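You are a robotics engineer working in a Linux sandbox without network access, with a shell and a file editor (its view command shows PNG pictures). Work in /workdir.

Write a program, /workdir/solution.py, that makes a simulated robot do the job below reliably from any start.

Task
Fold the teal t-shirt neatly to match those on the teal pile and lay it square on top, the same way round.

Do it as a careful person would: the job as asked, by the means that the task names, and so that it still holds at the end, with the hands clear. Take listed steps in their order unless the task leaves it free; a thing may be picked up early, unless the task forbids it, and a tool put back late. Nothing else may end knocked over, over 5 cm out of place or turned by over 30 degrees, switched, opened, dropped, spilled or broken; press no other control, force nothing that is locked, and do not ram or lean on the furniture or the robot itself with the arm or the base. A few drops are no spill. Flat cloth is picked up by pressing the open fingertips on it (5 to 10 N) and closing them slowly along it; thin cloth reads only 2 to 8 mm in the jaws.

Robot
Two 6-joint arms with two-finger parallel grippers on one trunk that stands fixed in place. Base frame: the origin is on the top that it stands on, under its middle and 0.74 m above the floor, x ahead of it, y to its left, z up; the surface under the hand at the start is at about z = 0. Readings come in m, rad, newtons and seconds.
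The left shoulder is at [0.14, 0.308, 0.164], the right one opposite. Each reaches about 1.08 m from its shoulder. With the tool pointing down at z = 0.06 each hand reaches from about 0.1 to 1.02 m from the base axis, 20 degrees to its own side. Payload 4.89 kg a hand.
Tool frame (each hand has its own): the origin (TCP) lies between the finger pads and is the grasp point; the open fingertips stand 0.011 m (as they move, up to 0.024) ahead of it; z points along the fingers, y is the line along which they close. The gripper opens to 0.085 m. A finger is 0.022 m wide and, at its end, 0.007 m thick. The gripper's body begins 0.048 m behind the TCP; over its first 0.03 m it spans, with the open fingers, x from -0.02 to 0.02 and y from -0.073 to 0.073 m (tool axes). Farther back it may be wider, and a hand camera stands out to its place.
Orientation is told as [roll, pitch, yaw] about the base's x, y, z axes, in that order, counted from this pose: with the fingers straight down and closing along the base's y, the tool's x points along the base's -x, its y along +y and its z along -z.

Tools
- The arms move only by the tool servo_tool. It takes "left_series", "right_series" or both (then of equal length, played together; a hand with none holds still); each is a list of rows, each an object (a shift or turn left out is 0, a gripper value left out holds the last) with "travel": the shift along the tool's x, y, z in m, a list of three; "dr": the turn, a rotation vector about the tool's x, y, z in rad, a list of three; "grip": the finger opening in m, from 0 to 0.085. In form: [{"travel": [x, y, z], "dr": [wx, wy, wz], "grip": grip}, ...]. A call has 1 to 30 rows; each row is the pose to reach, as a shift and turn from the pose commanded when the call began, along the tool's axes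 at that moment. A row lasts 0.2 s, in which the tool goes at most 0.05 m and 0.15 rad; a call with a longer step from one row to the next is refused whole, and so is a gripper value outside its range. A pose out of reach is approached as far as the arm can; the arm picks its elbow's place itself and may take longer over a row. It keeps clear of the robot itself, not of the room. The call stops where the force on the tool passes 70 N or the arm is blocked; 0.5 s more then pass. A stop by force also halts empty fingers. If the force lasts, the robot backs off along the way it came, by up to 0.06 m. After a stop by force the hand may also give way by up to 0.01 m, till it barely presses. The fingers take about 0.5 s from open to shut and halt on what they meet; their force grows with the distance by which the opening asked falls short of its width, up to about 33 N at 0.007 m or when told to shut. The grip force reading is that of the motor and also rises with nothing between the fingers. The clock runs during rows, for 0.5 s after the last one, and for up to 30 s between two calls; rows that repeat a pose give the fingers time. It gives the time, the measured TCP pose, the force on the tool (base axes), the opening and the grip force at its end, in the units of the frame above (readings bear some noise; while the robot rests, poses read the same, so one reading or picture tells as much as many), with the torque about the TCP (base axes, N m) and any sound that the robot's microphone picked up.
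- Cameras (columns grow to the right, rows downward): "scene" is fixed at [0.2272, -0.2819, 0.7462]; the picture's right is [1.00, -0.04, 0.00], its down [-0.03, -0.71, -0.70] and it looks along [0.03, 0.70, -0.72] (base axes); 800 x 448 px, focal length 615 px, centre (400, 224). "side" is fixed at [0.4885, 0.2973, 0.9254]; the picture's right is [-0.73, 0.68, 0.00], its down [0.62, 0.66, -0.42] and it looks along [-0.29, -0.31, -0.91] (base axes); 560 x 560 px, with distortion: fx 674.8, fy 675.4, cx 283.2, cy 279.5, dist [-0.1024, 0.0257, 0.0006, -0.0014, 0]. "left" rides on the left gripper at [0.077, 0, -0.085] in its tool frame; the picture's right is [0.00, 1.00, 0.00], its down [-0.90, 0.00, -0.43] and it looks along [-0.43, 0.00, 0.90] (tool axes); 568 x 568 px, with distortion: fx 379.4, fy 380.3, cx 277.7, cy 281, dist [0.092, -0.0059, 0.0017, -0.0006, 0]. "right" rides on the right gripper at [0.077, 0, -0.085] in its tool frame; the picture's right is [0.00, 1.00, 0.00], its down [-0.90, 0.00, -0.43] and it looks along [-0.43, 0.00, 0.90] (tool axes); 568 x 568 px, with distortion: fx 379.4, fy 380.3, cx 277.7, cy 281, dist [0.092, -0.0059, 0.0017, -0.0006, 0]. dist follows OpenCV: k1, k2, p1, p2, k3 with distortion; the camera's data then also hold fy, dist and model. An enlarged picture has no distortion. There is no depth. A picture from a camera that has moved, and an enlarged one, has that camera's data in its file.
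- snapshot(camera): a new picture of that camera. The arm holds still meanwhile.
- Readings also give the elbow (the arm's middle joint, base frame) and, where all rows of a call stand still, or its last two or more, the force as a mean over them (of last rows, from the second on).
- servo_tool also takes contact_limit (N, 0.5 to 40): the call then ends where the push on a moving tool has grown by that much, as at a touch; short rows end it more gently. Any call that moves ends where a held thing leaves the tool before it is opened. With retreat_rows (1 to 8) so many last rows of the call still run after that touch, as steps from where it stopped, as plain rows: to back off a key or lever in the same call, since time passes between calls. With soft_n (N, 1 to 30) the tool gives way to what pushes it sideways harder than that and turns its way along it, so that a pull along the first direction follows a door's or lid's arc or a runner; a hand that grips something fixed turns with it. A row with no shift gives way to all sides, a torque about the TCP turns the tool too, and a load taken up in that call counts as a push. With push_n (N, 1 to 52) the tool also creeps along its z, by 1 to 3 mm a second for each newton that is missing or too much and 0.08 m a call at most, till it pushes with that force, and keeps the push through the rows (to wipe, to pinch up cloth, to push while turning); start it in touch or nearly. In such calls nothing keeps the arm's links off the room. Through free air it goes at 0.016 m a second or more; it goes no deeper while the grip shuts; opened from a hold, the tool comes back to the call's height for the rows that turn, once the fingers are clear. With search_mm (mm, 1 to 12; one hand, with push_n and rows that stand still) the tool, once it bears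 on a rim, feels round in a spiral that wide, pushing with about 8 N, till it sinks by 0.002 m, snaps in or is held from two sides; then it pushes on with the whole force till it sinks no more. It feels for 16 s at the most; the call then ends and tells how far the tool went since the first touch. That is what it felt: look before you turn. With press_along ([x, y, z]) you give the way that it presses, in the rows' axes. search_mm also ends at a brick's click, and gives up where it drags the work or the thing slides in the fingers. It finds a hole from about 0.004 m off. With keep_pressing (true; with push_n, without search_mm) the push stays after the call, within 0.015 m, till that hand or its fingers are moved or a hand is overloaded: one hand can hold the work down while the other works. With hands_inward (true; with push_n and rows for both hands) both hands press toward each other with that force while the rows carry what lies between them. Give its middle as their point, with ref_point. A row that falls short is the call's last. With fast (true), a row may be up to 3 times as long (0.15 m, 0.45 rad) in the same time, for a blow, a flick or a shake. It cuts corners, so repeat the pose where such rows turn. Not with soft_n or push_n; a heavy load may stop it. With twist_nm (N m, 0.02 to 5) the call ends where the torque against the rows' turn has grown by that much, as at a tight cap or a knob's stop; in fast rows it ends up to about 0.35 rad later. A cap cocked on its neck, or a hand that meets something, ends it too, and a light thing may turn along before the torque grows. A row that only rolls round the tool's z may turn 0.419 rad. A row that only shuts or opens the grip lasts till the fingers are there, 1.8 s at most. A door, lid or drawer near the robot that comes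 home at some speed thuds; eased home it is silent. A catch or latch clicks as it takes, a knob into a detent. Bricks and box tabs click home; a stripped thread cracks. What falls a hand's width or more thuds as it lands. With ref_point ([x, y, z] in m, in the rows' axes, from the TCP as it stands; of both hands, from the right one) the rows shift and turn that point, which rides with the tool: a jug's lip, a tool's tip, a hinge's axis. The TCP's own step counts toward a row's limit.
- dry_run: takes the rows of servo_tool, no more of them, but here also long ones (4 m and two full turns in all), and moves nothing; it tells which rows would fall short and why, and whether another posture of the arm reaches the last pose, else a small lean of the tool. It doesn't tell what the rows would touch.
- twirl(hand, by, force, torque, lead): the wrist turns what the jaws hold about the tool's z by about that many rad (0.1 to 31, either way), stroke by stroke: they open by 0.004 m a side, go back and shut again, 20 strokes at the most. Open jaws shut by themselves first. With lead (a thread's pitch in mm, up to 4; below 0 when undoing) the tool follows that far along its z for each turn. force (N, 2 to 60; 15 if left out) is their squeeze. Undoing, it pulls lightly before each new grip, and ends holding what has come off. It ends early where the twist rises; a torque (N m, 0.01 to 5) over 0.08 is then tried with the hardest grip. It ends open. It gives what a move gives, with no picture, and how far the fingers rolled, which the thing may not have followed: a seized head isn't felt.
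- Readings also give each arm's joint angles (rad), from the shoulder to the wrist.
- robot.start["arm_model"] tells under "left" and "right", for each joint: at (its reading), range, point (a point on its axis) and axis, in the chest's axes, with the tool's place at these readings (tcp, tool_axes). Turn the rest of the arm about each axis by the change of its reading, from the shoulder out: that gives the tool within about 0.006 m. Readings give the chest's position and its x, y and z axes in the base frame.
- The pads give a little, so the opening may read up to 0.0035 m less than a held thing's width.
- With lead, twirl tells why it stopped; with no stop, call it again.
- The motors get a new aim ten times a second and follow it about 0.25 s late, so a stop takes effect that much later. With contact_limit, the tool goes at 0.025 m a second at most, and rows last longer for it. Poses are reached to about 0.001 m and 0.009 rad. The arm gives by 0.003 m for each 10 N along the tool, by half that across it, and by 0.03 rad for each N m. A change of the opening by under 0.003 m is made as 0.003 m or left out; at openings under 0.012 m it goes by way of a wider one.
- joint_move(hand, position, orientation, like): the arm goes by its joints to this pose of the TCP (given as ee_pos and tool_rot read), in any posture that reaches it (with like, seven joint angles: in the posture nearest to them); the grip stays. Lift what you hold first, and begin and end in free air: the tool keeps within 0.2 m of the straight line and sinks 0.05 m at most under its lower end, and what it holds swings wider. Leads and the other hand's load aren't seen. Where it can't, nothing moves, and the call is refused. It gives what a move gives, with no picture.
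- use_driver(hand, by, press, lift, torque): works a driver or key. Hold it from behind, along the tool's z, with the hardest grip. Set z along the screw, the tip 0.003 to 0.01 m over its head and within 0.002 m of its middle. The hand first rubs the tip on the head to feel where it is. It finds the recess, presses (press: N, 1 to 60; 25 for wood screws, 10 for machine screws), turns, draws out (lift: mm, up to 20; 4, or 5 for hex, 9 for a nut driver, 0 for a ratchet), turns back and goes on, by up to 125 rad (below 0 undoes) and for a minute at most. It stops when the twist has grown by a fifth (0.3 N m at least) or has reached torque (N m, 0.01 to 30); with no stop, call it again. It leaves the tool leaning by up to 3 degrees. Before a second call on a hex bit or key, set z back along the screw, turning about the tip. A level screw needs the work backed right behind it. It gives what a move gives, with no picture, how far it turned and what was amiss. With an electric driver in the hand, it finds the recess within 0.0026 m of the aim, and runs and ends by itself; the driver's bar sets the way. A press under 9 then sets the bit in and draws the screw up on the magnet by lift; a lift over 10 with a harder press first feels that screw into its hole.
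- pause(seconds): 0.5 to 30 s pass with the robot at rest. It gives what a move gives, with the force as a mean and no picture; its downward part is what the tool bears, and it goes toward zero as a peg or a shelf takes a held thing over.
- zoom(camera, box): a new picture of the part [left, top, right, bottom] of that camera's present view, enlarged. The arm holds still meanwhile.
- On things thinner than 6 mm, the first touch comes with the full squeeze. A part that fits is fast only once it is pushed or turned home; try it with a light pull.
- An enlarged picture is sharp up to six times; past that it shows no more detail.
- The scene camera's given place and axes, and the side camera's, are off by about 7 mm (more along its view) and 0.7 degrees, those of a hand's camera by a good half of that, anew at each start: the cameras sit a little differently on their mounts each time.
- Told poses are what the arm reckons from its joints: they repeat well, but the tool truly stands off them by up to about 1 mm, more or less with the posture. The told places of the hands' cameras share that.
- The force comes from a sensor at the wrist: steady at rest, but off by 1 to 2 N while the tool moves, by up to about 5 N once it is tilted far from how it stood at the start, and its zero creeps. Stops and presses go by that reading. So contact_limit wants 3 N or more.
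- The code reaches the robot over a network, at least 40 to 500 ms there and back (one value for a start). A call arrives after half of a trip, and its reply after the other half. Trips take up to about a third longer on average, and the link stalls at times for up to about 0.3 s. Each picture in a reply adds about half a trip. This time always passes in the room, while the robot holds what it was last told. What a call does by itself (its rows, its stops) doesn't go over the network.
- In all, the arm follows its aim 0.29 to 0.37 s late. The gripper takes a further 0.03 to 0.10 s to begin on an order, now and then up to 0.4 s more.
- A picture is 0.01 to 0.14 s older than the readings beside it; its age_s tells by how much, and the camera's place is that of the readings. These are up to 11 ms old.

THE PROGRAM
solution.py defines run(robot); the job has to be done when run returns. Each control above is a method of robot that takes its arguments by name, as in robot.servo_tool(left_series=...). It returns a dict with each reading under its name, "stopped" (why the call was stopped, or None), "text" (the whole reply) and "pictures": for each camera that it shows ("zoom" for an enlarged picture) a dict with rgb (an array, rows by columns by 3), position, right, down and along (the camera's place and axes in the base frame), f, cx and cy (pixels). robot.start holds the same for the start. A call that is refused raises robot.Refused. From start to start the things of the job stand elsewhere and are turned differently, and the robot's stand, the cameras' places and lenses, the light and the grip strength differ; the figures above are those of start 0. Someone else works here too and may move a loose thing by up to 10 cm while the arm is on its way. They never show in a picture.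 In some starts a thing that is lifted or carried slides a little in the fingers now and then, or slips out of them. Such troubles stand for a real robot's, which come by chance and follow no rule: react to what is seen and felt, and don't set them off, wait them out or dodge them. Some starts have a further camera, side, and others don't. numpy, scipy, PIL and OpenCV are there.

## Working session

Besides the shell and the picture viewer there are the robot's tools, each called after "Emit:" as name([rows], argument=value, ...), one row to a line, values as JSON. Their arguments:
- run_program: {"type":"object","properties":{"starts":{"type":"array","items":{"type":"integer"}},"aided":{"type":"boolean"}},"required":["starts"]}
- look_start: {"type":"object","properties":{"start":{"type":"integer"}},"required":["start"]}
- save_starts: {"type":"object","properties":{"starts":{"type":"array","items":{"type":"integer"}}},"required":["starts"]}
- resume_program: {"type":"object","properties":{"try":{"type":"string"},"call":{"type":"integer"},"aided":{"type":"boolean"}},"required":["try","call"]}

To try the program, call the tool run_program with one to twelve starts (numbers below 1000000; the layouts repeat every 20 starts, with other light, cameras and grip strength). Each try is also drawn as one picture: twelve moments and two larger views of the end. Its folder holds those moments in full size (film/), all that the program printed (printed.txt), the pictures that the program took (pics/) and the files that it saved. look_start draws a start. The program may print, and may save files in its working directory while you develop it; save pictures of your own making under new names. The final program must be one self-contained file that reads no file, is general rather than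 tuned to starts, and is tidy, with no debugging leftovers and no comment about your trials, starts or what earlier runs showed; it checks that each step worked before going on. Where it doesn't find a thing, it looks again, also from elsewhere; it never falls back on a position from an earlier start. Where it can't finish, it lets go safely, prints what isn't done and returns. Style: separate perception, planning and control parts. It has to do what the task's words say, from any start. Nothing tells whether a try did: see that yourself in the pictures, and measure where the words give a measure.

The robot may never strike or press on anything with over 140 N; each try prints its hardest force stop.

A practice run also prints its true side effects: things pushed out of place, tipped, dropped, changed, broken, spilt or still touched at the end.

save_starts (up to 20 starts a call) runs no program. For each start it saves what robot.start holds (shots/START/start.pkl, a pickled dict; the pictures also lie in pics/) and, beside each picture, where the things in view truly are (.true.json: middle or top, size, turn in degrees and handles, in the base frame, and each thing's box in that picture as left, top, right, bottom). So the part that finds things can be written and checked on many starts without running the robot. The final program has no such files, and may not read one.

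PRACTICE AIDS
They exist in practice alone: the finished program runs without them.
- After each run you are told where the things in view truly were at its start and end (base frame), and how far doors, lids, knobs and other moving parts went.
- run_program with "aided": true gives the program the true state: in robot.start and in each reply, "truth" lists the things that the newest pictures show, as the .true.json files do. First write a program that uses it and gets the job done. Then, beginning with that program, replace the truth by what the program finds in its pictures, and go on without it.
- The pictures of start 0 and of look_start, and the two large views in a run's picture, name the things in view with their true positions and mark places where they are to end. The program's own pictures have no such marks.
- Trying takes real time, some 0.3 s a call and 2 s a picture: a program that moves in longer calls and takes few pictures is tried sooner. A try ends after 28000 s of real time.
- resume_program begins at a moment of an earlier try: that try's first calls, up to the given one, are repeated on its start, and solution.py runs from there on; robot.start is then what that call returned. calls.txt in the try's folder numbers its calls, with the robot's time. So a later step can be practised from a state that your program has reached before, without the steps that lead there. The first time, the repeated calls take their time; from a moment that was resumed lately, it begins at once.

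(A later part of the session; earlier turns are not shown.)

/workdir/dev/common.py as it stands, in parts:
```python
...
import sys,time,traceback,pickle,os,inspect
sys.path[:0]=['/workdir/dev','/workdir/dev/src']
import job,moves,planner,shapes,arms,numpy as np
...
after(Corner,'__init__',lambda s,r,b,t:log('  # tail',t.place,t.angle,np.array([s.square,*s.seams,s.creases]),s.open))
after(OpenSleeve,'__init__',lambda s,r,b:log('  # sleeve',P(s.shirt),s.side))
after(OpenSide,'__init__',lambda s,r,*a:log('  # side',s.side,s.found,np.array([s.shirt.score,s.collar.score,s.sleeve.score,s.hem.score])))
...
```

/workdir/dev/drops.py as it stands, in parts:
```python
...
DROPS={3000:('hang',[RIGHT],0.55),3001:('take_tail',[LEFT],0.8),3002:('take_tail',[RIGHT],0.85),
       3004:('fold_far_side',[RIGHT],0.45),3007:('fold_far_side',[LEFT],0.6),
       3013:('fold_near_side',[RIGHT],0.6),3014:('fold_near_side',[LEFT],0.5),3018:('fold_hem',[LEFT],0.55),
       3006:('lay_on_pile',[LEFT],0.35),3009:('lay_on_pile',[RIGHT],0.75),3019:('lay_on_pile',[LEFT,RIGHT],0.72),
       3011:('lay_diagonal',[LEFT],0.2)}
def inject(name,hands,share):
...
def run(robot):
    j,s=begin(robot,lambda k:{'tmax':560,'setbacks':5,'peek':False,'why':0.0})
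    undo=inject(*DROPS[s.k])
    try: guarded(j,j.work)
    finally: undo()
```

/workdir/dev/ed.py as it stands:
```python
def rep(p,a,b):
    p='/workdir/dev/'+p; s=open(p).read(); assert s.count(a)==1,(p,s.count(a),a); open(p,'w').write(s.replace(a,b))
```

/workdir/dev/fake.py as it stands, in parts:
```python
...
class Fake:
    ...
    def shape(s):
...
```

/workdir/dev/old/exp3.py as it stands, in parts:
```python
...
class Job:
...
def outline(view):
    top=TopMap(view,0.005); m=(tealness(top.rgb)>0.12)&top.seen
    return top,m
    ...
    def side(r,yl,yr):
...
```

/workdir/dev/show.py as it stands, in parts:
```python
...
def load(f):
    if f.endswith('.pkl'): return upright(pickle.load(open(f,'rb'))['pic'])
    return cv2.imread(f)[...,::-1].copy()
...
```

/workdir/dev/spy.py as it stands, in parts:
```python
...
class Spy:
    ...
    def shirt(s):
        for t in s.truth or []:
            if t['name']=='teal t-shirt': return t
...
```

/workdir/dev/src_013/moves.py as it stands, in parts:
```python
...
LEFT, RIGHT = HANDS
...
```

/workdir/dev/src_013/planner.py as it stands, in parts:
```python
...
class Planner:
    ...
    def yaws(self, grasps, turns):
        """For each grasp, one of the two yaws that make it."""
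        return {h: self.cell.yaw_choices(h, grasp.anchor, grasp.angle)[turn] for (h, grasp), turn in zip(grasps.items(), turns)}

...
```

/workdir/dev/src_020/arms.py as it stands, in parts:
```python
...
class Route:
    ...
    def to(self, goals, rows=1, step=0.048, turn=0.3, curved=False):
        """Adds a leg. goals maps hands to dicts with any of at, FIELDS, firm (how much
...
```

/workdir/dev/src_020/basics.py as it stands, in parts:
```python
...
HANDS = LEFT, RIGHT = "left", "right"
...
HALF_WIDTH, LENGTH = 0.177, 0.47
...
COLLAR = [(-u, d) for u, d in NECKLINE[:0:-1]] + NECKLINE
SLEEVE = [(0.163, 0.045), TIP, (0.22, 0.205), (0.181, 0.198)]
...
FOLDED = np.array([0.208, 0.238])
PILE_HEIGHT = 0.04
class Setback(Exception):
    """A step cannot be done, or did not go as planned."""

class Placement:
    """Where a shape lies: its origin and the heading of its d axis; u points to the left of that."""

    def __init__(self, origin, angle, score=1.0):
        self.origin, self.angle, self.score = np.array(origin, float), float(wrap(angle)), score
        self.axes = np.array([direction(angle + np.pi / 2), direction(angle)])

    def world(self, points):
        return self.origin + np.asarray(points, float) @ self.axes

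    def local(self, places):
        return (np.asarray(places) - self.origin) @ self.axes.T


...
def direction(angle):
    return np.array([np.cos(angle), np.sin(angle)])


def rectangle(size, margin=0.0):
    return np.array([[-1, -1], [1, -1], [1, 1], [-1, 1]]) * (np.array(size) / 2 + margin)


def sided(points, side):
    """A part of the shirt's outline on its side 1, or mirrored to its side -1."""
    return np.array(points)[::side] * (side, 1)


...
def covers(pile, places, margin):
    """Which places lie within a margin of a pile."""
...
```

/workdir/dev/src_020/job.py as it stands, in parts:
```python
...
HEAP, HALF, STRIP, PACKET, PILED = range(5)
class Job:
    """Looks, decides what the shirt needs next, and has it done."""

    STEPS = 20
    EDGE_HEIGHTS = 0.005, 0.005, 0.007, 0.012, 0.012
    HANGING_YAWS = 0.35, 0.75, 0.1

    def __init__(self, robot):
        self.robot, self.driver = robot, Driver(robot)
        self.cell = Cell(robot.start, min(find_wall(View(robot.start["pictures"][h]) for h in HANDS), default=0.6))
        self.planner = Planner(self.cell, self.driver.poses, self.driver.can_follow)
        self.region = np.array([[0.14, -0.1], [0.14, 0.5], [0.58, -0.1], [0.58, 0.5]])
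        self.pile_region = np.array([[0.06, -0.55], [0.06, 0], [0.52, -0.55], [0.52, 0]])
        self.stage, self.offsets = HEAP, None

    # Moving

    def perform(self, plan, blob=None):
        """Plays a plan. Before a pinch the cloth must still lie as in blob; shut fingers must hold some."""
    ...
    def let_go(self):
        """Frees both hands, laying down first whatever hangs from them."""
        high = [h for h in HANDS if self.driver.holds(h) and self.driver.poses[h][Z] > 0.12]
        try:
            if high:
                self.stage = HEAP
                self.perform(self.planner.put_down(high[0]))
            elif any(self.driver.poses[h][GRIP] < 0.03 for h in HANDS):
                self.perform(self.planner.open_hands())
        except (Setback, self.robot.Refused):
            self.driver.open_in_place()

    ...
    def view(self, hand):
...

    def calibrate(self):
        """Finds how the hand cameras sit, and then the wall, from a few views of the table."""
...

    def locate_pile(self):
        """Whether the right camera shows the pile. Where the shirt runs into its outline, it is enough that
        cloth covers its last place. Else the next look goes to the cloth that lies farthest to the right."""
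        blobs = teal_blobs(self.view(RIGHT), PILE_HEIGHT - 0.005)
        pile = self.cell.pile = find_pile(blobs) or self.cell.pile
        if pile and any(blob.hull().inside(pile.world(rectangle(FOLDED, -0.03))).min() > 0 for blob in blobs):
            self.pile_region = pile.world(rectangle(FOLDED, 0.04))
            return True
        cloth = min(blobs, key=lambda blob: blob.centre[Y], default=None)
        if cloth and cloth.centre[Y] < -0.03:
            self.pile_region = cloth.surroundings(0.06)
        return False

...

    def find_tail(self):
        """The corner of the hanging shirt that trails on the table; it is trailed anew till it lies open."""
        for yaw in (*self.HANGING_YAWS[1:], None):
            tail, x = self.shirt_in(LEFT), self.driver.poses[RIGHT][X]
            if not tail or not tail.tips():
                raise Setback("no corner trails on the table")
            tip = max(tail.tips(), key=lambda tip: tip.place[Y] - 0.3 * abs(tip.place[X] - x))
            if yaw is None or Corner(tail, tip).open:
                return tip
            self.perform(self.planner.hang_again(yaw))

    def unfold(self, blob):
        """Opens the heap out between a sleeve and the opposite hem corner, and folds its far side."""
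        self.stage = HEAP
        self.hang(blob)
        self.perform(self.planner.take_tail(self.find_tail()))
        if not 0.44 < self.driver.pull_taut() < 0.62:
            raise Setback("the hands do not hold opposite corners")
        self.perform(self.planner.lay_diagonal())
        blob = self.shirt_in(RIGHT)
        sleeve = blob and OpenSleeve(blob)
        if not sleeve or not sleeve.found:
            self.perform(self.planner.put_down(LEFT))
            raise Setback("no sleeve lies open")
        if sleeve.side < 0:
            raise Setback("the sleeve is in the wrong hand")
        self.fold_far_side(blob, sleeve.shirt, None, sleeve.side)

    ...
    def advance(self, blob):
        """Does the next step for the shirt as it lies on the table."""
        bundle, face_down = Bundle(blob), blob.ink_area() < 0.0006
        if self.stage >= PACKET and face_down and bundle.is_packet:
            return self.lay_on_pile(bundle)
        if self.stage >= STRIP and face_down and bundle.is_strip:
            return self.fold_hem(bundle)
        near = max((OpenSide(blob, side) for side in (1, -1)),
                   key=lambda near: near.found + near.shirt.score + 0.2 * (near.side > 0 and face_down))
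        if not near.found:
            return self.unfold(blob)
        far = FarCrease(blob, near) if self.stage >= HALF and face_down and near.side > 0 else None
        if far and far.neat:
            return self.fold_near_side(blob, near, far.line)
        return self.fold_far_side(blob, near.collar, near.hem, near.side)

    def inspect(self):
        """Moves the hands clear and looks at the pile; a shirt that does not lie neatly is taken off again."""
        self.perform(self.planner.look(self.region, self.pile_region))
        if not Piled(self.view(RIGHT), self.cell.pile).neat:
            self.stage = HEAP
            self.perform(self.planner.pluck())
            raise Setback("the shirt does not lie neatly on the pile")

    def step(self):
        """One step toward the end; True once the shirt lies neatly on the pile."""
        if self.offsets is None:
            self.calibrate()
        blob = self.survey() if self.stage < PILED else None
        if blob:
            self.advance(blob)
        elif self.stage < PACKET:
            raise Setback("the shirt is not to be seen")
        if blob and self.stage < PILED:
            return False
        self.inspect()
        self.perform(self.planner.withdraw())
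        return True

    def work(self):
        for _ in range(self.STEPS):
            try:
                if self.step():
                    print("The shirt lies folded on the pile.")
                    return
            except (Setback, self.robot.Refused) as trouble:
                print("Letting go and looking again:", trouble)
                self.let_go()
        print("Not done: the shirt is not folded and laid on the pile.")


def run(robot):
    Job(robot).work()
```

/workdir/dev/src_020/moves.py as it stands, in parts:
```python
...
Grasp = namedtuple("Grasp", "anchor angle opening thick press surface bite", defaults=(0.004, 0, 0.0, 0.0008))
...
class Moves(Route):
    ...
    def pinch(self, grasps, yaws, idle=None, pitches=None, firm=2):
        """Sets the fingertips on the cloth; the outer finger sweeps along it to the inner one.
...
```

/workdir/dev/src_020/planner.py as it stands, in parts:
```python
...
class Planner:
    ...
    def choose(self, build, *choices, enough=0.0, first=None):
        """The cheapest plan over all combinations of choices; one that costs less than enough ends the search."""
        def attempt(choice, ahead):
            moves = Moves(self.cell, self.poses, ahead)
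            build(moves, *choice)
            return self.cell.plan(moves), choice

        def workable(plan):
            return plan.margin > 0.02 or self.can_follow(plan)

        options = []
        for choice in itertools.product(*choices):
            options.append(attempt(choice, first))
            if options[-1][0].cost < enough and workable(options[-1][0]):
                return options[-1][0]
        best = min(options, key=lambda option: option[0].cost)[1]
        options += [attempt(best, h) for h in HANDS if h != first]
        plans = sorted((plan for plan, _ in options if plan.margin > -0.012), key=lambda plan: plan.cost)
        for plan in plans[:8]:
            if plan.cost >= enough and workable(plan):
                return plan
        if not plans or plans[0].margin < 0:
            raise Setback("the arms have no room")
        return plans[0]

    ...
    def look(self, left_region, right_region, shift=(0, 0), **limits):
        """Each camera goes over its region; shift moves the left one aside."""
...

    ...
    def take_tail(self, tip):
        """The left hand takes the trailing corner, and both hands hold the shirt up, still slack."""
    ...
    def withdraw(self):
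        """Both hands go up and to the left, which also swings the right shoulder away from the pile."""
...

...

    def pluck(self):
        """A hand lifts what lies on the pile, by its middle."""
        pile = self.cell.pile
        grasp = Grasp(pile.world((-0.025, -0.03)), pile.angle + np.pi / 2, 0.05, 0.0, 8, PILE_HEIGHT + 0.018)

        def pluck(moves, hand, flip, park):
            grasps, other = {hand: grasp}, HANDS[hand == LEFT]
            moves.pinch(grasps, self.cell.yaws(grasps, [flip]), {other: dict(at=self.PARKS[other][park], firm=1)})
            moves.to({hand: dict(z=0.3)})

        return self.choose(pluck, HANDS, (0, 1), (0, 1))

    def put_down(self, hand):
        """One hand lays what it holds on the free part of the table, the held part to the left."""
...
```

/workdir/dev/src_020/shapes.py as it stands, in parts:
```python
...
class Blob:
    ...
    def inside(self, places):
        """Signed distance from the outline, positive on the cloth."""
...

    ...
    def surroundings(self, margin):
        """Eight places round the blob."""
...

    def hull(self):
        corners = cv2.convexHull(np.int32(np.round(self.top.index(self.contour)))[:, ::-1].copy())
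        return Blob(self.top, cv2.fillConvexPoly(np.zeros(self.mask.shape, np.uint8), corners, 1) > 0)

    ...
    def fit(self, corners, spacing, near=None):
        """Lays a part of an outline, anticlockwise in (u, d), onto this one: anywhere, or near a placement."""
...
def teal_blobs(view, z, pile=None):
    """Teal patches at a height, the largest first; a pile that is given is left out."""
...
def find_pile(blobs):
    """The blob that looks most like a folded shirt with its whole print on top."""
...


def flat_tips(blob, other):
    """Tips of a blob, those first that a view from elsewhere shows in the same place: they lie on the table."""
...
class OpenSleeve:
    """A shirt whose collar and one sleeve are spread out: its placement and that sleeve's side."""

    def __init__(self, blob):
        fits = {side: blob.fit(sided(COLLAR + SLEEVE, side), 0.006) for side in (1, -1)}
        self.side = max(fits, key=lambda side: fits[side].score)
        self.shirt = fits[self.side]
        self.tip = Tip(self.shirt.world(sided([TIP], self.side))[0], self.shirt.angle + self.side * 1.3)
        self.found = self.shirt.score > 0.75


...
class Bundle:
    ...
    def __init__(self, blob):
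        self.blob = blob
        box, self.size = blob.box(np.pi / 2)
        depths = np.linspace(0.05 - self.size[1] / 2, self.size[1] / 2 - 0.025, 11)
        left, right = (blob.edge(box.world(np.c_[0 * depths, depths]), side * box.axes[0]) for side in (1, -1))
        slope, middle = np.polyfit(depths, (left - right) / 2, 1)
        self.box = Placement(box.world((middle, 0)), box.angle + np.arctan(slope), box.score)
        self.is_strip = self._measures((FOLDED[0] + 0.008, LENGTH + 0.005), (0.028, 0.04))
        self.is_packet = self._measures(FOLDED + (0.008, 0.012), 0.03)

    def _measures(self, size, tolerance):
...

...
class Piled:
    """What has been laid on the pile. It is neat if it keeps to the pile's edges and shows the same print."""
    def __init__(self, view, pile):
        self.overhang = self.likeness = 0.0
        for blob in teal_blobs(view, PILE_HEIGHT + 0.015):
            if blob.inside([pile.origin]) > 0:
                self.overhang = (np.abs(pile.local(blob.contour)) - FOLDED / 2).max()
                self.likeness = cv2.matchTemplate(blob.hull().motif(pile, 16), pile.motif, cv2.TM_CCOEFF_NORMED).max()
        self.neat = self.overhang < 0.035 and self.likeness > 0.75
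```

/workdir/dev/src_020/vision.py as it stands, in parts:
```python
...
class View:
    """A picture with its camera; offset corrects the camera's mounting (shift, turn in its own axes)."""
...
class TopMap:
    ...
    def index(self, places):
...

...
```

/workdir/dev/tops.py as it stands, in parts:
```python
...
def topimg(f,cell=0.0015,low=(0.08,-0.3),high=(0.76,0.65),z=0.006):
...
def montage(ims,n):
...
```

```bash
cd /workdir/dev; cat ed.py; diff -rq src src_020; grep -n "^import\|^from" src/*.py | head -40; cat > /tmp/e21.py <<'EOF'
import sys; sys.path.insert(0,'/workdir/dev')
from ed import rep
rep('src/basics.py','''class Placement:''','''class NoRoom(Setback):
    """The arms cannot get to where a step needs them."""


class Placement:''')
rep('src/planner.py','''raise Setback("the arms have no room")''','''raise NoRoom("the arms have no room")''')
rep('src/shapes.py','''    """A shirt whose collar and one sleeve are spread out: its placement and that sleeve's side."""

    def __init__(self, blob):
        fits = {side: blob.fit(sided(COLLAR + SLEEVE, side), 0.006) for side in (1, -1)}''','''    """A shirt with a sleeve spread out, alone or with the collar: its placement and that sleeve's side."""

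    def __init__(self, blob, with_collar):
        part, spacing, least = (COLLAR + SLEEVE, 0.006, 0.75) if with_collar else (SLEEVE, 0.004, 0.87)
        fits = {side: blob.fit(sided(part, side), spacing) for side in (1, -1)}''')
rep('src/shapes.py','''self.found = self.shirt.score > 0.75''','''self.found = self.shirt.score > least''')
rep('src/shapes.py','''        self.is_strip = self._measures((FOLDED[0] + 0.008, LENGTH + 0.005), (0.028, 0.04))
        self.is_packet = self._measures(FOLDED + (0.008, 0.012), 0.03)''','''        self.is_strip = self._measures((FOLDED[0], LENGTH + 0.01), (0.023, 0.035))
        self.is_packet = self._measures(FOLDED + (0.004, 0.012), (0.025, 0.03))''')
rep('src/shapes.py','''self.overhang < 0.035 and self.likeness > 0.75''','''self.overhang < 0.03 and self.likeness > 0.85''')
rep('src/shapes.py','''    def hull(self):''','''    def core(self):
        """The place that lies deepest inside the outline."""
        return self.top.places.reshape(-1, 2)[self.depth.argmax()]

    def hull(self):''')
rep('src/planner.py','''    def pluck(self):
        """A hand lifts what lies on the pile, by its middle."""
        pile = self.cell.pile
        grasp = Grasp(pile.world((-0.025, -0.03)), pile.angle + np.pi / 2, 0.05, 0.0, 8, PILE_HEIGHT + 0.018)

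        def pluck(moves, hand, flip, park):
            grasps, other = {hand: grasp}, HANDS[hand == LEFT]
            moves.pinch(grasps, self.cell.yaws(grasps, [flip]), {other: dict(at=self.PARKS[other][park], firm=1)})
            moves.to({hand: dict(z=0.3)})

        return self.choose(pluck, HANDS, (0, 1), (0, 1))
''','''    def pluck(self, place, surface):
        """A hand lifts the shirt by a pleat at any place; surface is the height of what it lies on."""
        def pluck(moves, hand, angle, flip, park):
            grasps = {hand: Grasp(place - 0.025 * direction(angle), angle, 0.05, 0.0, 8, surface + 0.016)}
            other = HANDS[hand == LEFT]
            moves.pinch(grasps, self.cell.yaws(grasps, [flip]), {other: dict(at=self.PARKS[other][park], firm=1)})
            moves.to({hand: dict(z=0.3)})

        return self.choose(pluck, HANDS, (np.pi / 2, 0), (0, 1), (0, 1), enough=15)
''')
rep('src/job.py','''    STEPS = 20
''','''    STEPS = 30
''')
rep('src/job.py','''    HANGING_YAWS = 0.35, 0.75, 0.1
''','''    HANGING_YAWS = 0.35, 0.75, 0.1
    PLUCKING_PLACES = (0, -0.03), (0.05, 0.05), (-0.05, 0.05), (0.05, -0.07), (-0.05, -0.07)
''')
rep('src/job.py','''        self.stage, self.offsets = HEAP, None
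''','''        self.stage, self.offsets = HEAP, None
        # How often in a row the shirt was picked up in vain, and whether the last step found no room
        self.misses, self.cramped = 0, False
''')
a=open('/workdir/dev/src/job.py').read()
i,j=a.index('    def locate_pile(self):'),a.index('    def find_tail(self):')
a=a[:i]+'''    def locate_pile(self, view):
        """Whether a view shows the pile. Where the shirt runs into its outline, it is enough that cloth
        covers its last place. Else the next look goes to the cloth that lies farthest to the right."""
        blobs = teal_blobs(view, PILE_HEIGHT - 0.005)
        pile = self.cell.pile = find_pile(blobs) or self.cell.pile
        if pile and any(blob.hull().inside(pile.world(rectangle(FOLDED, -0.03))).min() > 0 for blob in blobs):
            self.pile_region = pile.world(rectangle(FOLDED, 0.04))
            return True
        cloth = min(blobs, key=lambda blob: blob.centre[Y], default=None)
        if cloth and cloth.centre[Y] < -0.03:
            self.pile_region = cloth.surroundings(0.06)
        return False

    def shirt_in(self, view):
        blobs = teal_blobs(view, self.EDGE_HEIGHTS[self.stage], self.cell.pile) if self.cell.pile else []
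        return blobs[0] if blobs else None

    def survey(self):
        """Looks from above till the pile and the whole shirt are in view; returns the shirt's blob, if any.
        A shirt that is not on the table may cover the pile, so the pile then keeps its last place."""
        blob, stray, located, pile = None, None, False, self.cell.pile
        for shift in ((0, 0), (0, 0), (0, 0.15), (0, -0.15), (0.15, 0), (-0.1, 0)):
            try:
                plan = self.planner.look(self.region + ((0, 0) if blob else shift),
                                         self.pile_region + ((0, 0) if located else shift))
            except NoRoom:
                continue
            self.perform(plan)
            right = self.view(RIGHT)
            located = self.locate_pile(right)
            blob = self.shirt_in(self.view(LEFT))
            if blob:
                self.region = blob.surroundings(0.03 if blob.whole else 0.1)
                if blob.whole and located:
                    break
            else:
                stray = self.shirt_in(right) or stray
        if not self.cell.pile:
            raise Setback("the pile is not to be seen")
        if not blob and not stray:
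            self.cell.pile = pile or self.cell.pile
        return blob or stray

    # Steps

    def pluck(self, place, surface):
        """Lifts the shirt anyhow and lays it down anew on the free part of the table."""
        self.perform(self.planner.pluck(place, surface))
        self.misses = 0
        self.let_go()

    def take_off_pile(self):
        place = self.PLUCKING_PLACES[self.misses % len(self.PLUCKING_PLACES)]
        self.misses += 1
        self.pluck(self.cell.pile.world(place), PILE_HEIGHT)

    def hang(self, blob):
        """Hangs the shirt by a sleeve if one shows, else by the tip that lies most freely on the table.
        After two misses it turns to the next best tip."""
        sleeve, rank = OpenSleeve(blob, with_collar=False), self.misses // 2
        self.misses += 1
        if sleeve.found and not rank:
            return self.perform(self.planner.hang(sleeve.tip, self.HANGING_YAWS[0], sleeve.side > 0), blob)
        self.perform(self.planner.look(self.region, self.pile_region, (0, 0.25 if blob.centre[Y] < 0.3 else -0.2)))
        tips = flat_tips(blob, self.shirt_in(self.view(LEFT)) or blob)
        tips = [tip for tip in tips if not covers(self.cell.pile, tip.place, 0.04)][rank:3]
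        if not tips:
            self.misses = 0
            self.pluck(blob.core(), 0.0)
            raise Setback("the shirt had no corner to take it by")
        return self.perform(self.planner.hang(tips[0], self.HANGING_YAWS[0]), blob)

'''+a[j:]
open('/workdir/dev/src/job.py','w').write(a)
rep('src/job.py','''tail, x = self.shirt_in(LEFT),''','''tail, x = self.shirt_in(self.view(LEFT)),''')
rep('src/job.py','''        self.stage = HEAP
        self.hang(blob)
        self.perform(self.planner.take_tail(self.find_tail()))
''','''        self.stage, self.cramped = HEAP, False
        self.hang(blob)
        self.perform(self.planner.take_tail(self.find_tail()))
        self.misses = 0
''')
rep('src/job.py','''        blob = self.shirt_in(RIGHT)
        sleeve = blob and OpenSleeve(blob)
        if not sleeve or not sleeve.found:
            self.perform(self.planner.put_down(LEFT))
            raise Setback("no sleeve lies open")
''','''        blob = self.shirt_in(self.view(RIGHT))
        sleeve = blob and OpenSleeve(blob, with_collar=True)
        if not sleeve or not sleeve.found:
            raise Setback("the collar and a sleeve do not lie open")
''')
rep('src/job.py','''        """Does the next step for the shirt as it lies on the table."""
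''','''        """Does the next step for the shirt as it lies on the table."""
        if self.cramped:
            return self.unfold(blob)
''')
a=open('/workdir/dev/src/job.py').read()
i,j=a.index('    def inspect(self):'),a.index('def run(robot):')
a=a[:i]+'''    def inspect(self):
        """Moves the hands clear and looks whether the shirt lies neatly on the pile."""
        self.perform(self.planner.look(self.region, self.pile_region))
        if not Piled(self.view(RIGHT), self.cell.pile).neat:
            self.stage = PACKET
            raise Setback("the shirt does not lie neatly on the pile")

    def step(self):
        """One step toward the end; True once the shirt lies neatly on the pile."""
        if self.offsets is None:
            self.calibrate()
        if self.stage == PILED:
            self.inspect()
            self.perform(self.planner.withdraw())
            return True
        blob = self.survey()
        if blob:
            self.advance(blob)
        elif self.stage == PACKET:
            self.take_off_pile()
        else:
            raise Setback("the shirt is not to be seen")
        return False

    def work(self):
        for _ in range(self.STEPS):
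            try:
                if self.step():
                    print("The shirt lies folded on the pile.")
                    return
            except (Setback, self.robot.Refused) as trouble:
                print("Letting go and looking again:", trouble)
                self.cramped = isinstance(trouble, NoRoom)
                self.let_go()
        print("Not done: the shirt is not folded and laid on the pile.")


'''+a[j:]
open('/workdir/dev/src/job.py','w').write(a)
EOF
python /tmp/e21.py; sed -i "s/after(OpenSleeve,'__init__',lambda s,r,b:/after(OpenSleeve,'__init__',lambda s,r,*a:/" common.py; cat allfake.sh; sed -n 1,200p fake.py | head -120
```

```text
def rep(p,a,b):
    p='/workdir/dev/'+p; s=open(p).read(); assert s.count(a)==1,(p,s.count(a),a); open(p,'w').write(s.replace(a,b))
Files src/__pycache__/arms.cpython-313.pyc and src_020/__pycache__/arms.cpython-313.pyc differ
Files src/__pycache__/driver.cpython-313.pyc and src_020/__pycache__/driver.cpython-313.pyc differ
Files src/__pycache__/job.cpython-313.pyc and src_020/__pycache__/job.cpython-313.pyc differ
Files src/__pycache__/planner.cpython-313.pyc and src_020/__pycache__/planner.cpython-313.pyc differ
Files src/__pycache__/shapes.cpython-313.pyc and src_020/__pycache__/shapes.cpython-313.pyc differ
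src/arms.py:1:from shapes import *
src/basics.py:8:import itertools
src/basics.py:9:import re
src/basics.py:10:from collections import namedtuple
src/basics.py:12:import cv2
src/basics.py:13:import numpy as np
src/basics.py:14:from scipy import ndimage, optimize
src/basics.py:15:from scipy.spatial.transform import Rotation
src/driver.py:1:from planner import *
src/job.py:1:from driver import *
src/moves.py:1:from arms import *
src/planner.py:1:from moves import *
src/shapes.py:1:from vision import *
src/vision.py:1:from basics import *
#!/bin/bash
# allfake.sh module starts...
m=$1; shift; cd /workdir/dev
printf "%s\n" "$@" | OMP_NUM_THREADS=1 xargs -P2 -n1 python fake.py $m >/dev/null
for k in "$@"; do echo "== $k $(grep -E '^  plan' /tmp/f_start$k/log.txt | awk '$6<0.012 || $4>60 {printf "%s:%s/%s", $2,$4,$6; for(i=7;i<=NF-2;i++) printf " %s",$i; printf " | "}') $(grep -E 'END|ABORT|Error|SETBACK' /tmp/f_start$k/log.txt | cut -c1-80 | tr '\n' ' ')"; grep why /tmp/f_start$k/log.txt | grep -v ^start | cut -c7-190 | head -${WHY:-4}; done
"""kinematic stand-in for the robot with drawn pictures of an ideal shirt"""
import sys,os,pickle,json,glob,numpy as np,cv2
sys.path[:0]=['/workdir/dev','/workdir/dev/src']
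from arms import *
class Refused(Exception): pass
PILES={0:(0.231,-0.193,-65),1:(0.285,-0.275,-70),2:(0.359,-0.25,-118),3:(0.276,-0.252,-80),4:(0.31,-0.231,-91),5:(0.302,-0.407,-94),6:(0.297,-0.156,-64),7:(0.317,-0.326,-72),8:(0.22,-0.18,-93),9:(0.318,-0.351,-117),10:(0.216,-0.146,-84),11:(0.292,-0.238,-99),12:(0.34,-0.42,-95),13:(0.281,-0.236,-66),14:(0.304,-0.284,-109),15:(0.185,-0.202,-68),16:(0.3,-0.27,-90),17:(0.22,-0.141,-107),18:(0.422,-0.403,-62),19:(0.267,-0.168,-83)}
class Fake:
    Refused=Refused; fake=True
    def __init__(s,k):
        k%=20; s.k=k; s.start=pickle.load(open(f'/workdir/shots/{k}/start.pkl','rb')); s.t=0
        s.p={h:np.array(s.start[h+'_ee_pos']) for h in HANDS}; s.R={h:tool_axes(s.start[h+'_tool_rot']) for h in HANDS}; s.o={h:.085 for h in HANDS}
        s.heap=None
        for f in glob.glob(f'/workdir/shots/{k}/pics/*.true.json'):
            for t in json.load(open(f))['things']:
                if t['name']=='teal t-shirt': s.heap=t
        s.released={}
    def servo_tool(s,left_series=None,right_series=None,fast=False,**k):
        for h,rows in(('left',left_series),('right',right_series)):
            if rows is None: continue
            assert len(rows)<=30; n=len(rows); p0,R0=s.p[h],s.R[h]
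            for r in rows[:12 if 'contact_limit' in k else None]:
                p=p0+R0@r['travel']; R=R0@Rotation.from_rotvec(r['dr']).as_matrix(); m=3 if fast else 1
                assert np.linalg.norm(p-s.p[h])<=0.05*m and Rotation.from_matrix(s.R[h].T@R).magnitude()<=0.15*m
                if s.o[h]==0 and r.get('grip',0)>0: s.released[h]=s.p[h]+0.024*s.R[h][:,2]
                s.p[h],s.R[h]=p,R; s.o[h]=r.get('grip',s.o[h])
        s.t+=0.2*n+0.8
        r={'stopped':'contact' if 'contact_limit' in k else None,'text':'','time':round(s.t,1)}
        for h in HANDS:
            r[h+'_ee_pos']=s.p[h].tolist(); r[h+'_tool_rot']=Rotation.from_matrix(s.R[h]@TOOL_DOWN).as_euler('xyz').tolist()
            r[h+'_opening']=max(0.006,round(s.o[h],3)); r[h+'_contact_force']=[0,0,0]
        return r
    def dry_run(s,**k): return {'text':'every row is in reach'}
    def shape(s):
        tips={h:(s.p[h]+0.024*s.R[h][:,2])[:2] for h in HANDS}; t=s.tag; w=FOLDED[0]/2
        if t in('shirt0','aside','cal') or not s.job.cell.pile:
            if s.heap: c,S=np.array(s.heap['centre'][:2]),np.array(s.heap['own_corners'][3][:2])
            else: c,S=np.array([.3,.15]),np.array([.25,.29])
            a=heading(S-c); return [c+(np.linalg.norm(S-c)+0.013 if i==0 else 0.09)*direction(a+i*np.pi/6) for i in range(12)]
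        if t=='tail': return tips['right']+np.array([[.01,.40],[.07,.3],[.08,.1],[-.08,.1],[-.06,.32]])
        if t=='diag':
            S1,H2=s.released['right'][:2],tips['left']; a=heading(H2-S1)-np.arctan2(.17+.26,.45-.125)
            P=Placement(S1+(-0.222,0.114),0.77)
            return P.world([(-.273,.112),(-.163,.045)]+COLLAR+SLEEVE+FLANK[:2])
        if t in('pile','piled','oblique'): return [(9,9),(9.1,9),(9,9.1)]
        g=s.job.planner.layout() if not hasattr(s,'g') else s.g; s.g=g
        if t=='shirt1': return g.world([(-w,.028)]+COLLAR+SLEEVE+FLANK[:2]+[(-w,LENGTH)])
        L=LENGTH if t=='shirt2' else 0.24
        return g.world([(-w,.02),(-.058,0),(.058,0),(w,.02),(w,L),(-w,L)])
    def snapshot(s,camera):
        p=dict(s.start['pictures'][camera]); R=s.R[camera]
        p.update(position=s.p[camera]+R@(.077,0,-.085),right=R@(0,1,0),down=R@(-.903,0,-.43),along=R@(-.43,0,.903)); im=np.zeros((568,568,3),np.uint8); im[:]=(170,160,130); p['rgb']=im
        v=View(p)
        def draw(poly,z,col): poly=traced(list(poly)+[poly[0]]); cv2.fillPoly(im,[np.int32(v.project(np.c_[poly,np.full(len(poly),z)])*16)],col,shift=4)
        x,y,a=PILES[s.k]; P=Placement((x,y),np.radians(a-90))
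        draw(P.world(rectangle((.2,.232))),.035,(30,110,105)); draw(P.world(rectangle((.08,.05))+(0,.07)),.035,(200,200,190))
        if s.tag not in('pile','piled'): draw(np.array(s.shape()),.005,(30,110,105))
        return {'pictures':{camera:p}}
PILES.update({12:(0.341,-0.41,-103),16:(0.285,-0.274,-64),8:(0.22,-0.18,-100)})
if __name__=='__main__':
    import importlib; m=importlib.import_module(sys.argv[1])
    for k in map(int,sys.argv[2:]):
        os.system(f'rm -rf /tmp/f_start{k}'); os.makedirs(f'/tmp/f_start{k}'); os.chdir(f'/tmp/f_start{k}'); m.run(Fake(k))
```

```bash
cd /workdir/dev; cat > /tmp/e22.py <<'EOF'
import sys; sys.path.insert(0,'/workdir/dev')
from ed import rep
rep('src/job.py','''        self.stage, self.offsets = HEAP, None
''','''        self.stage, self.offsets, self.shirt_seen = HEAP, None, False
''')
rep('src/job.py','''            self.stage = PACKET
            raise Setback("the shirt does not lie''','''            self.stage = HEAP
            raise Setback("the shirt does not lie''')
rep('src/job.py','''        if blob:
            self.advance(blob)
        elif self.stage == PACKET:
''','''        if blob:
            self.shirt_seen = True
            self.advance(blob)
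        elif self.shirt_seen:
''')
EOF
python /tmp/e22.py; ./allfake.sh plain 0 3 5 10 15 19; cd /workdir; python - <<'EOF'
import sys,glob,pickle; sys.path[:0]=['/workdir/dev','/workdir/dev/src']
from shapes import *
for r in ('3009','3014','3019'):
    L=lambda f:(lambda d:View(d['pic'],d['offset']))(pickle.load(open(f,'rb')))
    pile=find_pile(teal_blobs(L(sorted(glob.glob(f'runs/021_start{r}/*_pile.pkl'))[0]),0.035))
    p=Piled(L(sorted(glob.glob(f'runs/021_start{r}/*piled.pkl'))[-1]),pile); print(r,p.neat,p.overhang,p.likeness)
EOF
```

```text
== 0 lay_on_pile:61/0.012 (0,(0.4,0.45),1,0.4) l-0.4..-0.4 r-0.1..-0.1 |  END stage 4 t 142.6 setbacks 0 
== 3 fold_hem:170/0.005 (0.8,0.2,-1,0,0) l0.0..-0.1 r-0.3..-0.6 |  END stage 4 t 152.4 setbacks 0 
why left 9-9/45 [0.53, 0.39, 0.05, -0.1, 0.1, 0.0, 0.04] room 0.008 slack 0.75 wall 0.008 pile 0.484(8) between 0.036 (10,10)
why left 24-24/45 [0.53, 0.37, 0.04, -0.16, 0.1, 0.0, 0.0] room 0.008 slack 0.74 wall 0.008 pile 0.475(8) between 0.029 (10,10)
== 5 fold_hem:83/0.014 (0.8,0.45,-1,0,0) l0.0..-0.1 r-0.3..-0.8 | lay_on_pile:82/0.013 (0,(0.6,0.45),1,0.6) l-0.6..-0.6 r-0.2..-0.5 |  END stage 4 t 155.2 setbacks 0 
== 10 fold_hem:208/0.002 (0.8,0.2,-1,0,0) l0.1..-0.1 r-0.2..-0.6 |  END stage 4 t 143.6 setbacks 0 
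why right 6-7/45 [0.37, 0.44, 0.14, -0.1, -0.4, 0.8, 0.04] room 0.061 slack 0.72 wall 0.212 pile 0.348(5) between 0.007 (6,2)
== 15  END stage 4 t 145.0 setbacks 0 
== 19  END stage 4 t 141.0 setbacks 0 
3009 False 0.017839395451782883 0.8005151
3014 True 0.015733050996521725 0.9809038
3019 False 0.06863164408505772 0.5562875
```

```bash
cd /workdir/dev; python - <<'EOF'
import re
s=open('drops.py').read()
s=s.replace("undo=inject(*DROPS[s.k])","undo=inject(*DROPS[3000+s.k%20])").replace("'tmax':560,'setbacks':5","'tmax':750,'setbacks':10")
s=s.replace("3011:('lay_diagonal'","3010:('fold_far_side',[LEFT,RIGHT],0.5),3015:('hang',[RIGHT],0.85),\n       3011:('lay_diagonal'")
open('drops.py','w').write(s)
EOF
printf "import sys\nsys.path.insert(0,'/workdir/dev')\nfrom drops import run\n" > /workdir/solution.py
```

```text
(no output)
```

Emit:
run_program(starts=[3022,3024,3027,3026,3029,3039,3034,3030,3035])

```text
start 3022: the program ran to its end; ended at 301 s after 137 calls; force stops 0; side effects: none; picture: runs/022_start3022/film.png
truly, at the start (base frame, m): teal t-shirt middle [0.361, 0.224, 0.026], its own corners (two of the hem, then the upper outer ends) [[0.306, 0.203, 0.006], [0.334, 0.249, 0.002], [0.37, 0.19, 0.001], [0.365, 0.37, 0.007]], the middle of its top edge [0.403, 0.261, 0.002], 20% lying open; folded teal t-shirt middle [0.359, -0.25, 0.031], turned -118.0 degrees; folded teal t-shirt middle [0.364, -0.257, 0.01], turned -121.0 degrees
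truly, at the end (base frame, m): teal t-shirt middle [0.349, -0.242, 0.053], its own corners (two of the hem, then the upper outer ends) [[0.485, -0.221, 0.051], [0.413, -0.332, 0.05], [0.38, -0.202, 0.063], [0.352, -0.292, 0.048]], the middle of its top edge [0.459, -0.293, 0.043], 27% lying open
Letting go and looking again: the right hand has no hold of the shirt
Letting go and looking again: the collar and a sleeve do not lie open
Letting go and looking again: the arms have no room
The shirt lies folded on the pile.

start 3024: the program ran to its end; ended at 454 s after 195 calls; force stops 0; side effects: none; picture: runs/022_start3024/film.png
truly, at the start (base frame, m): teal t-shirt middle [0.344, 0.246, 0.026], its own corners (two of the hem, then the upper outer ends) [[0.284, 0.247, 0.006], [0.328, 0.279, 0.002], [0.34, 0.211, 0.001], [0.402, 0.38, 0.007]], the middle of its top edge [0.396, 0.265, 0.002], 20% lying open; folded teal t-shirt middle [0.31, -0.231, 0.031], turned -91.0 degrees
truly, at the end (base frame, m): teal t-shirt middle [0.306, -0.23, 0.054], its own corners (two of the hem, then the upper outer ends) [[0.428, -0.173, 0.041], [0.39, -0.285, 0.057], [0.315, -0.178, 0.057], [0.326, -0.282, 0.049]], the middle of its top edge [0.424, -0.229, 0.044], 26% lying open
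Letting go and looking again: the right hand has no hold of the shirt
Letting go and looking again: the sleeve is in the wrong hand
Letting go and looking again: the arms have no room
Letting go and looking again: the right hand has no hold of the shirt
The shirt lies folded on the pile.

start 3027: the program ran to its end; ended at 754 s after 295 calls; force stops 0; side effects: none; picture: runs/022_start3027/film.png
truly, at the start (base frame, m): teal t-shirt middle [0.272, 0.033, 0.026], its own corners (two of the hem, then the upper outer ends) [[0.213, 0.025, 0.006], [0.25, 0.063, 0.002], [0.273, -0.002, 0.001], [0.307, 0.175, 0.007]], the middle of its top edge [0.32, 0.06, 0.002], 21% lying open
truly, at the end (base frame, m): teal t-shirt middle [0.529, 0.066, 0.009], its own corners (two of the hem, then the upper outer ends) [[0.546, 0.331, 0.006], [0.38, 0.267, 0.002], [0.376, -0.083, 0.001], [0.546, 0.076, 0.001]], the middle of its top edge [0.632, -0.12, 0.002], 63% lying open; folded teal t-shirt middle [0.317, -0.326, 0.031], turned -72.0 degrees; folded teal t-shirt middle [0.33, -0.323, 0.01], turned -75.0 degrees
Letting go and looking again: the left hand has no hold of the shirt
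Letting go and looking again: the collar and a sleeve do not lie open
Letting go and looking again: the collar and a sleeve do not lie open
Letting go and looking again: the collar and a sleeve do not lie open
Letting go and looking again: the collar and a sleeve do not lie open
Letting go and looking again: the arms have no room
Letting go and looking again: the collar and a sleeve do not lie open
Letting go and looking again: the collar and a sleeve do not lie open
Letting go and looking again: the collar and a sleeve do not lie open
Letting go and looking again: the collar and a sleeve do not lie open
abort out of time

start 3026: the program ran to its end; ended at 487 s after 213 calls; force stops 0; side effects: none; picture: runs/022_start3026/film.png
truly, at the start (base frame, m): teal t-shirt middle [0.351, 0.257, 0.026], its own corners (two of the hem, then the upper outer ends) [[0.309, 0.215, 0.006], [0.316, 0.269, 0.002], [0.373, 0.23, 0.001], [0.296, 0.392, 0.007]], the middle of its top edge [0.374, 0.308, 0.002], 20% lying open; folded teal t-shirt middle [0.297, -0.156, 0.031], turned -64.0 degrees; folded teal t-shirt middle [0.309, -0.158, 0.01], turned -66.0 degrees
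truly, at the end (base frame, m): teal t-shirt middle [0.281, -0.156, 0.054], its own corners (two of the hem, then the upper outer ends) [[0.373, -0.072, 0.051], [0.392, -0.151, 0.049], [0.255, -0.116, 0.063], [0.313, -0.189, 0.05]], the middle of its top edge [0.381, -0.12, 0.049], 26% lying open
Letting go and looking again: the left hand has no hold of the shirt
Letting go and looking again: no corner trails on the table
Letting go and looking again: no corner trails on the table
The shirt lies folded on the pile.

start 3029: the program ran to its end; ended at 752 s after 294 calls; force stops 0; side effects: club tee is still touched; picture: runs/022_start3029/film.png
truly, at the start (base frame, m): teal t-shirt middle [0.271, 0.184, 0.026], its own corners (two of the hem, then the upper outer ends) [[0.213, 0.169, 0.006], [0.245, 0.212, 0.002], [0.276, 0.15, 0.001], [0.289, 0.329, 0.007]], the middle of its top edge [0.315, 0.217, 0.002], 20% lying open
truly, at the end (base frame, m): teal t-shirt middle [0.381, 0.005, 0.333], its own corners (two of the hem, then the upper outer ends) [[0.373, 0.308, 0.405], [0.349, 0.127, 0.151], [0.392, -0.111, 0.277], [0.436, 0.034, 0.22]], the middle of its top edge [0.39, -0.179, 0.376], 20% lying open; folded teal t-shirt middle [0.318, -0.351, 0.031], turned -117.0 degrees; folded teal t-shirt middle [0.323, -0.358, 0.01], turned -120.0 degrees
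Letting go and looking again: the right hand has no hold of the shirt
Letting go and looking again: the collar and a sleeve do not lie open
Letting go and looking again: the collar and a sleeve do not lie open
Letting go and looking again: the collar and a sleeve do not lie open
Letting go and looking again: the collar and a sleeve do not lie open
Letting go and looking again: the collar and a sleeve do not lie open
Letting go and looking again: the collar and a sleeve do not lie open
abort out of time

start 3039: the program ran to its end; ended at 459 s after 224 calls; force stops 0; side effects: none; picture: runs/022_start3039/film.png
truly, at the start (base frame, m): teal t-shirt middle [0.365, 0.271, 0.026], its own corners (two of the hem, then the upper outer ends) [[0.306, 0.27, 0.006], [0.348, 0.304, 0.002], [0.362, 0.236, 0.001], [0.418, 0.407, 0.007]], the middle of its top edge [0.417, 0.291, 0.002], 20% lying open; folded teal t-shirt middle [0.267, -0.168, 0.031], turned -83.0 degrees; folded teal t-shirt middle [0.281, -0.17, 0.01], turned -86.0 degrees
truly, at the end (base frame, m): teal t-shirt middle [0.253, -0.157, 0.054], its own corners (two of the hem, then the upper outer ends) [[0.359, -0.116, 0.045], [0.312, -0.232, 0.049], [0.273, -0.091, 0.064], [0.282, -0.199, 0.046]], the middle of its top edge [0.376, -0.147, 0.043], 26% lying open
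Letting go and looking again: the left hand has no hold of the shirt
Letting go and looking again: the left hand has no hold of the shirt
Letting go and looking again: the shirt had no corner to take it by
The shirt lies folded on the pile.

start 3034: the program ran to its end; ended at 436 s after 174 calls; force stops 0; side effects: none; picture: runs/022_start3034/film.png
truly, at the start (base frame, m): teal t-shirt middle [0.278, 0.147, 0.026], its own corners (two of the hem, then the upper outer ends) [[0.223, 0.123, 0.006], [0.249, 0.171, 0.002], [0.288, 0.114, 0.001], [0.274, 0.293, 0.007]], the middle of its top edge [0.317, 0.186, 0.002], 20% lying open; folded teal t-shirt middle [0.304, -0.284, 0.031], turned -109.0 degrees
truly, at the end (base frame, m): teal t-shirt middle [0.295, -0.279, 0.053], its own corners (two of the hem, then the upper outer ends) [[0.417, -0.275, 0.059], [0.39, -0.369, 0.05], [0.288, -0.234, 0.055], [0.308, -0.319, 0.046]], the middle of its top edge [0.397, -0.31, 0.058], 27% lying open
Letting go and looking again: the left hand has no hold of the shirt
Letting go and looking again: the collar and a sleeve do not lie open
The shirt lies folded on the pile.

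start 3030: the program ran to its end; ended at 571 s after 251 calls; force stops 0; side effects: club tee is still touched; picture: runs/022_start3030/film.png
truly, at the start (base frame, m): teal t-shirt middle [0.27, 0.218, 0.026], its own corners (two of the hem, then the upper outer ends) [[0.218, 0.188, 0.006], [0.238, 0.238, 0.002], [0.284, 0.186, 0.001], [0.249, 0.362, 0.007]], the middle of its top edge [0.304, 0.261, 0.002], 20% lying open; folded teal t-shirt middle [0.216, -0.146, 0.031], turned -84.0 degrees; folded teal t-shirt middle [0.23, -0.149, 0.01], turned -87.0 degrees
truly, at the end (base frame, m): teal t-shirt middle [0.313, 0.082, 0.317], its own corners (two of the hem, then the upper outer ends) [[0.347, -0.051, 0.375], [0.342, -0.082, 0.386], [0.291, 0.043, 0.088], [0.274, 0.227, 0.367]], the middle of its top edge [0.323, 0.252, 0.276], 20% lying open; folded teal t-shirt middle [0.216, -0.146, 0.031], turned -84.0 degrees; folded teal t-shirt middle [0.23, -0.149, 0.01], turned -87.0 degrees
Letting go and looking again: the left hand has no hold of the shirt
Letting go and looking again: the hands do not hold opposite corners
Letting go and looking again: the collar and a sleeve do not lie open
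Letting go and looking again: the collar and a sleeve do not lie open
Letting go and looking again: the collar and a sleeve do not lie open
Letting go and looking again: the collar and a sleeve do not lie open
Letting go and looking again: the collar and a sleeve do not lie open
Letting go and looking again: the collar and a sleeve do not lie open
Letting go and looking again: the right hand has no hold of the shirt
Letting go and looking again: the right hand has no hold of the shirt
Letting go and looking again: the hands do not hold opposite corners
abort too many setbacks

start 3035: the program ran to its end; ended at 443 s after 225 calls; force stops 0; side effects: none; picture: runs/022_start3035/film.png
truly, at the start (base frame, m): teal t-shirt middle [0.361, 0.245, 0.026], its own corners (two of the hem, then the upper outer ends) [[0.312, 0.211, 0.006], [0.328, 0.263, 0.002], [0.378, 0.214, 0.001], [0.33, 0.388, 0.007]], the middle of its top edge [0.393, 0.291, 0.002], 20% lying open
truly, at the end (base frame, m): teal t-shirt middle [0.567, 0.086, 0.007], its own corners (two of the hem, then the upper outer ends) [[0.447, -0.073, 0.027], [0.617, -0.197, 0.004], [0.447, 0.08, 0.001], [0.42, 0.269, 0.009]], the middle of its top edge [0.64, 0.29, 0.002], 54% lying open; folded teal t-shirt middle [0.186, -0.202, 0.031], turned -68.0 degrees; folded teal t-shirt middle [0.199, -0.202, 0.01], turned -71.0 degrees
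Letting go and looking again: the right hand has no hold of the shirt
Letting go and looking again: the hands do not hold opposite corners
Letting go and looking again: the collar and a sleeve do not lie open
Letting go and looking again: a hand fell short
Letting go and looking again: the left hand has no hold of the shirt
Letting go and looking again: a hand fell short
Letting go and looking again: the collar and a sleeve do not lie open
Letting go and looking again: the arms have no room
Letting go and looking again: the collar and a sleeve do not lie open
Letting go and looking again: the collar and a sleeve do not lie open
Letting go and looking again: the arms have no room
abort too many setbacks
```

```bash
cd /workdir; cp dev/solution_020.py solution.py
```

```text
(no output)
```

```bash
cd /workdir; cat > dev/seq3.py <<'EOF'
"""states from above before each hang, with the grasp marked, and the diagonal after it"""
import sys,glob,re; sys.path[:0]=['/workdir/dev','/workdir/dev/src']
from tops import *
ims=[]; c=0.0032; lo=np.array((0.15,-0.3))
for r in sys.argv[2:]:
    fs=sorted(glob.glob(r+'/*.pkl')); tags=[f.split('_')[-1][:-4] for f in fs]; last=None
    for i,(f,t) in enumerate(zip(fs,tags)):
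        if t.startswith('shirt'): last=f
        if t=='near' and last and i>12:
            im=topimg(last,c,lo,(0.74,0.6)); rd=pickle.load(open(f,'rb'))['reading']; H,W=im.shape[:2]
            for h,col in(('left',(255,255,255)),('right',(255,0,255))):
                p=rd[h+'_ee_pos']
                if p[2]<0.17: q=(np.array(p[:2])-lo)/c; cv2.circle(im,(int(W-q[1]),int(H-q[0])),6,col,2)
            ims.append(im); last=None
montage(ims,int(sys.argv[1]))
EOF
python dev/seq3.py 7 runs/022_start30{27,29,30,35}
```

```text
(no output)
```

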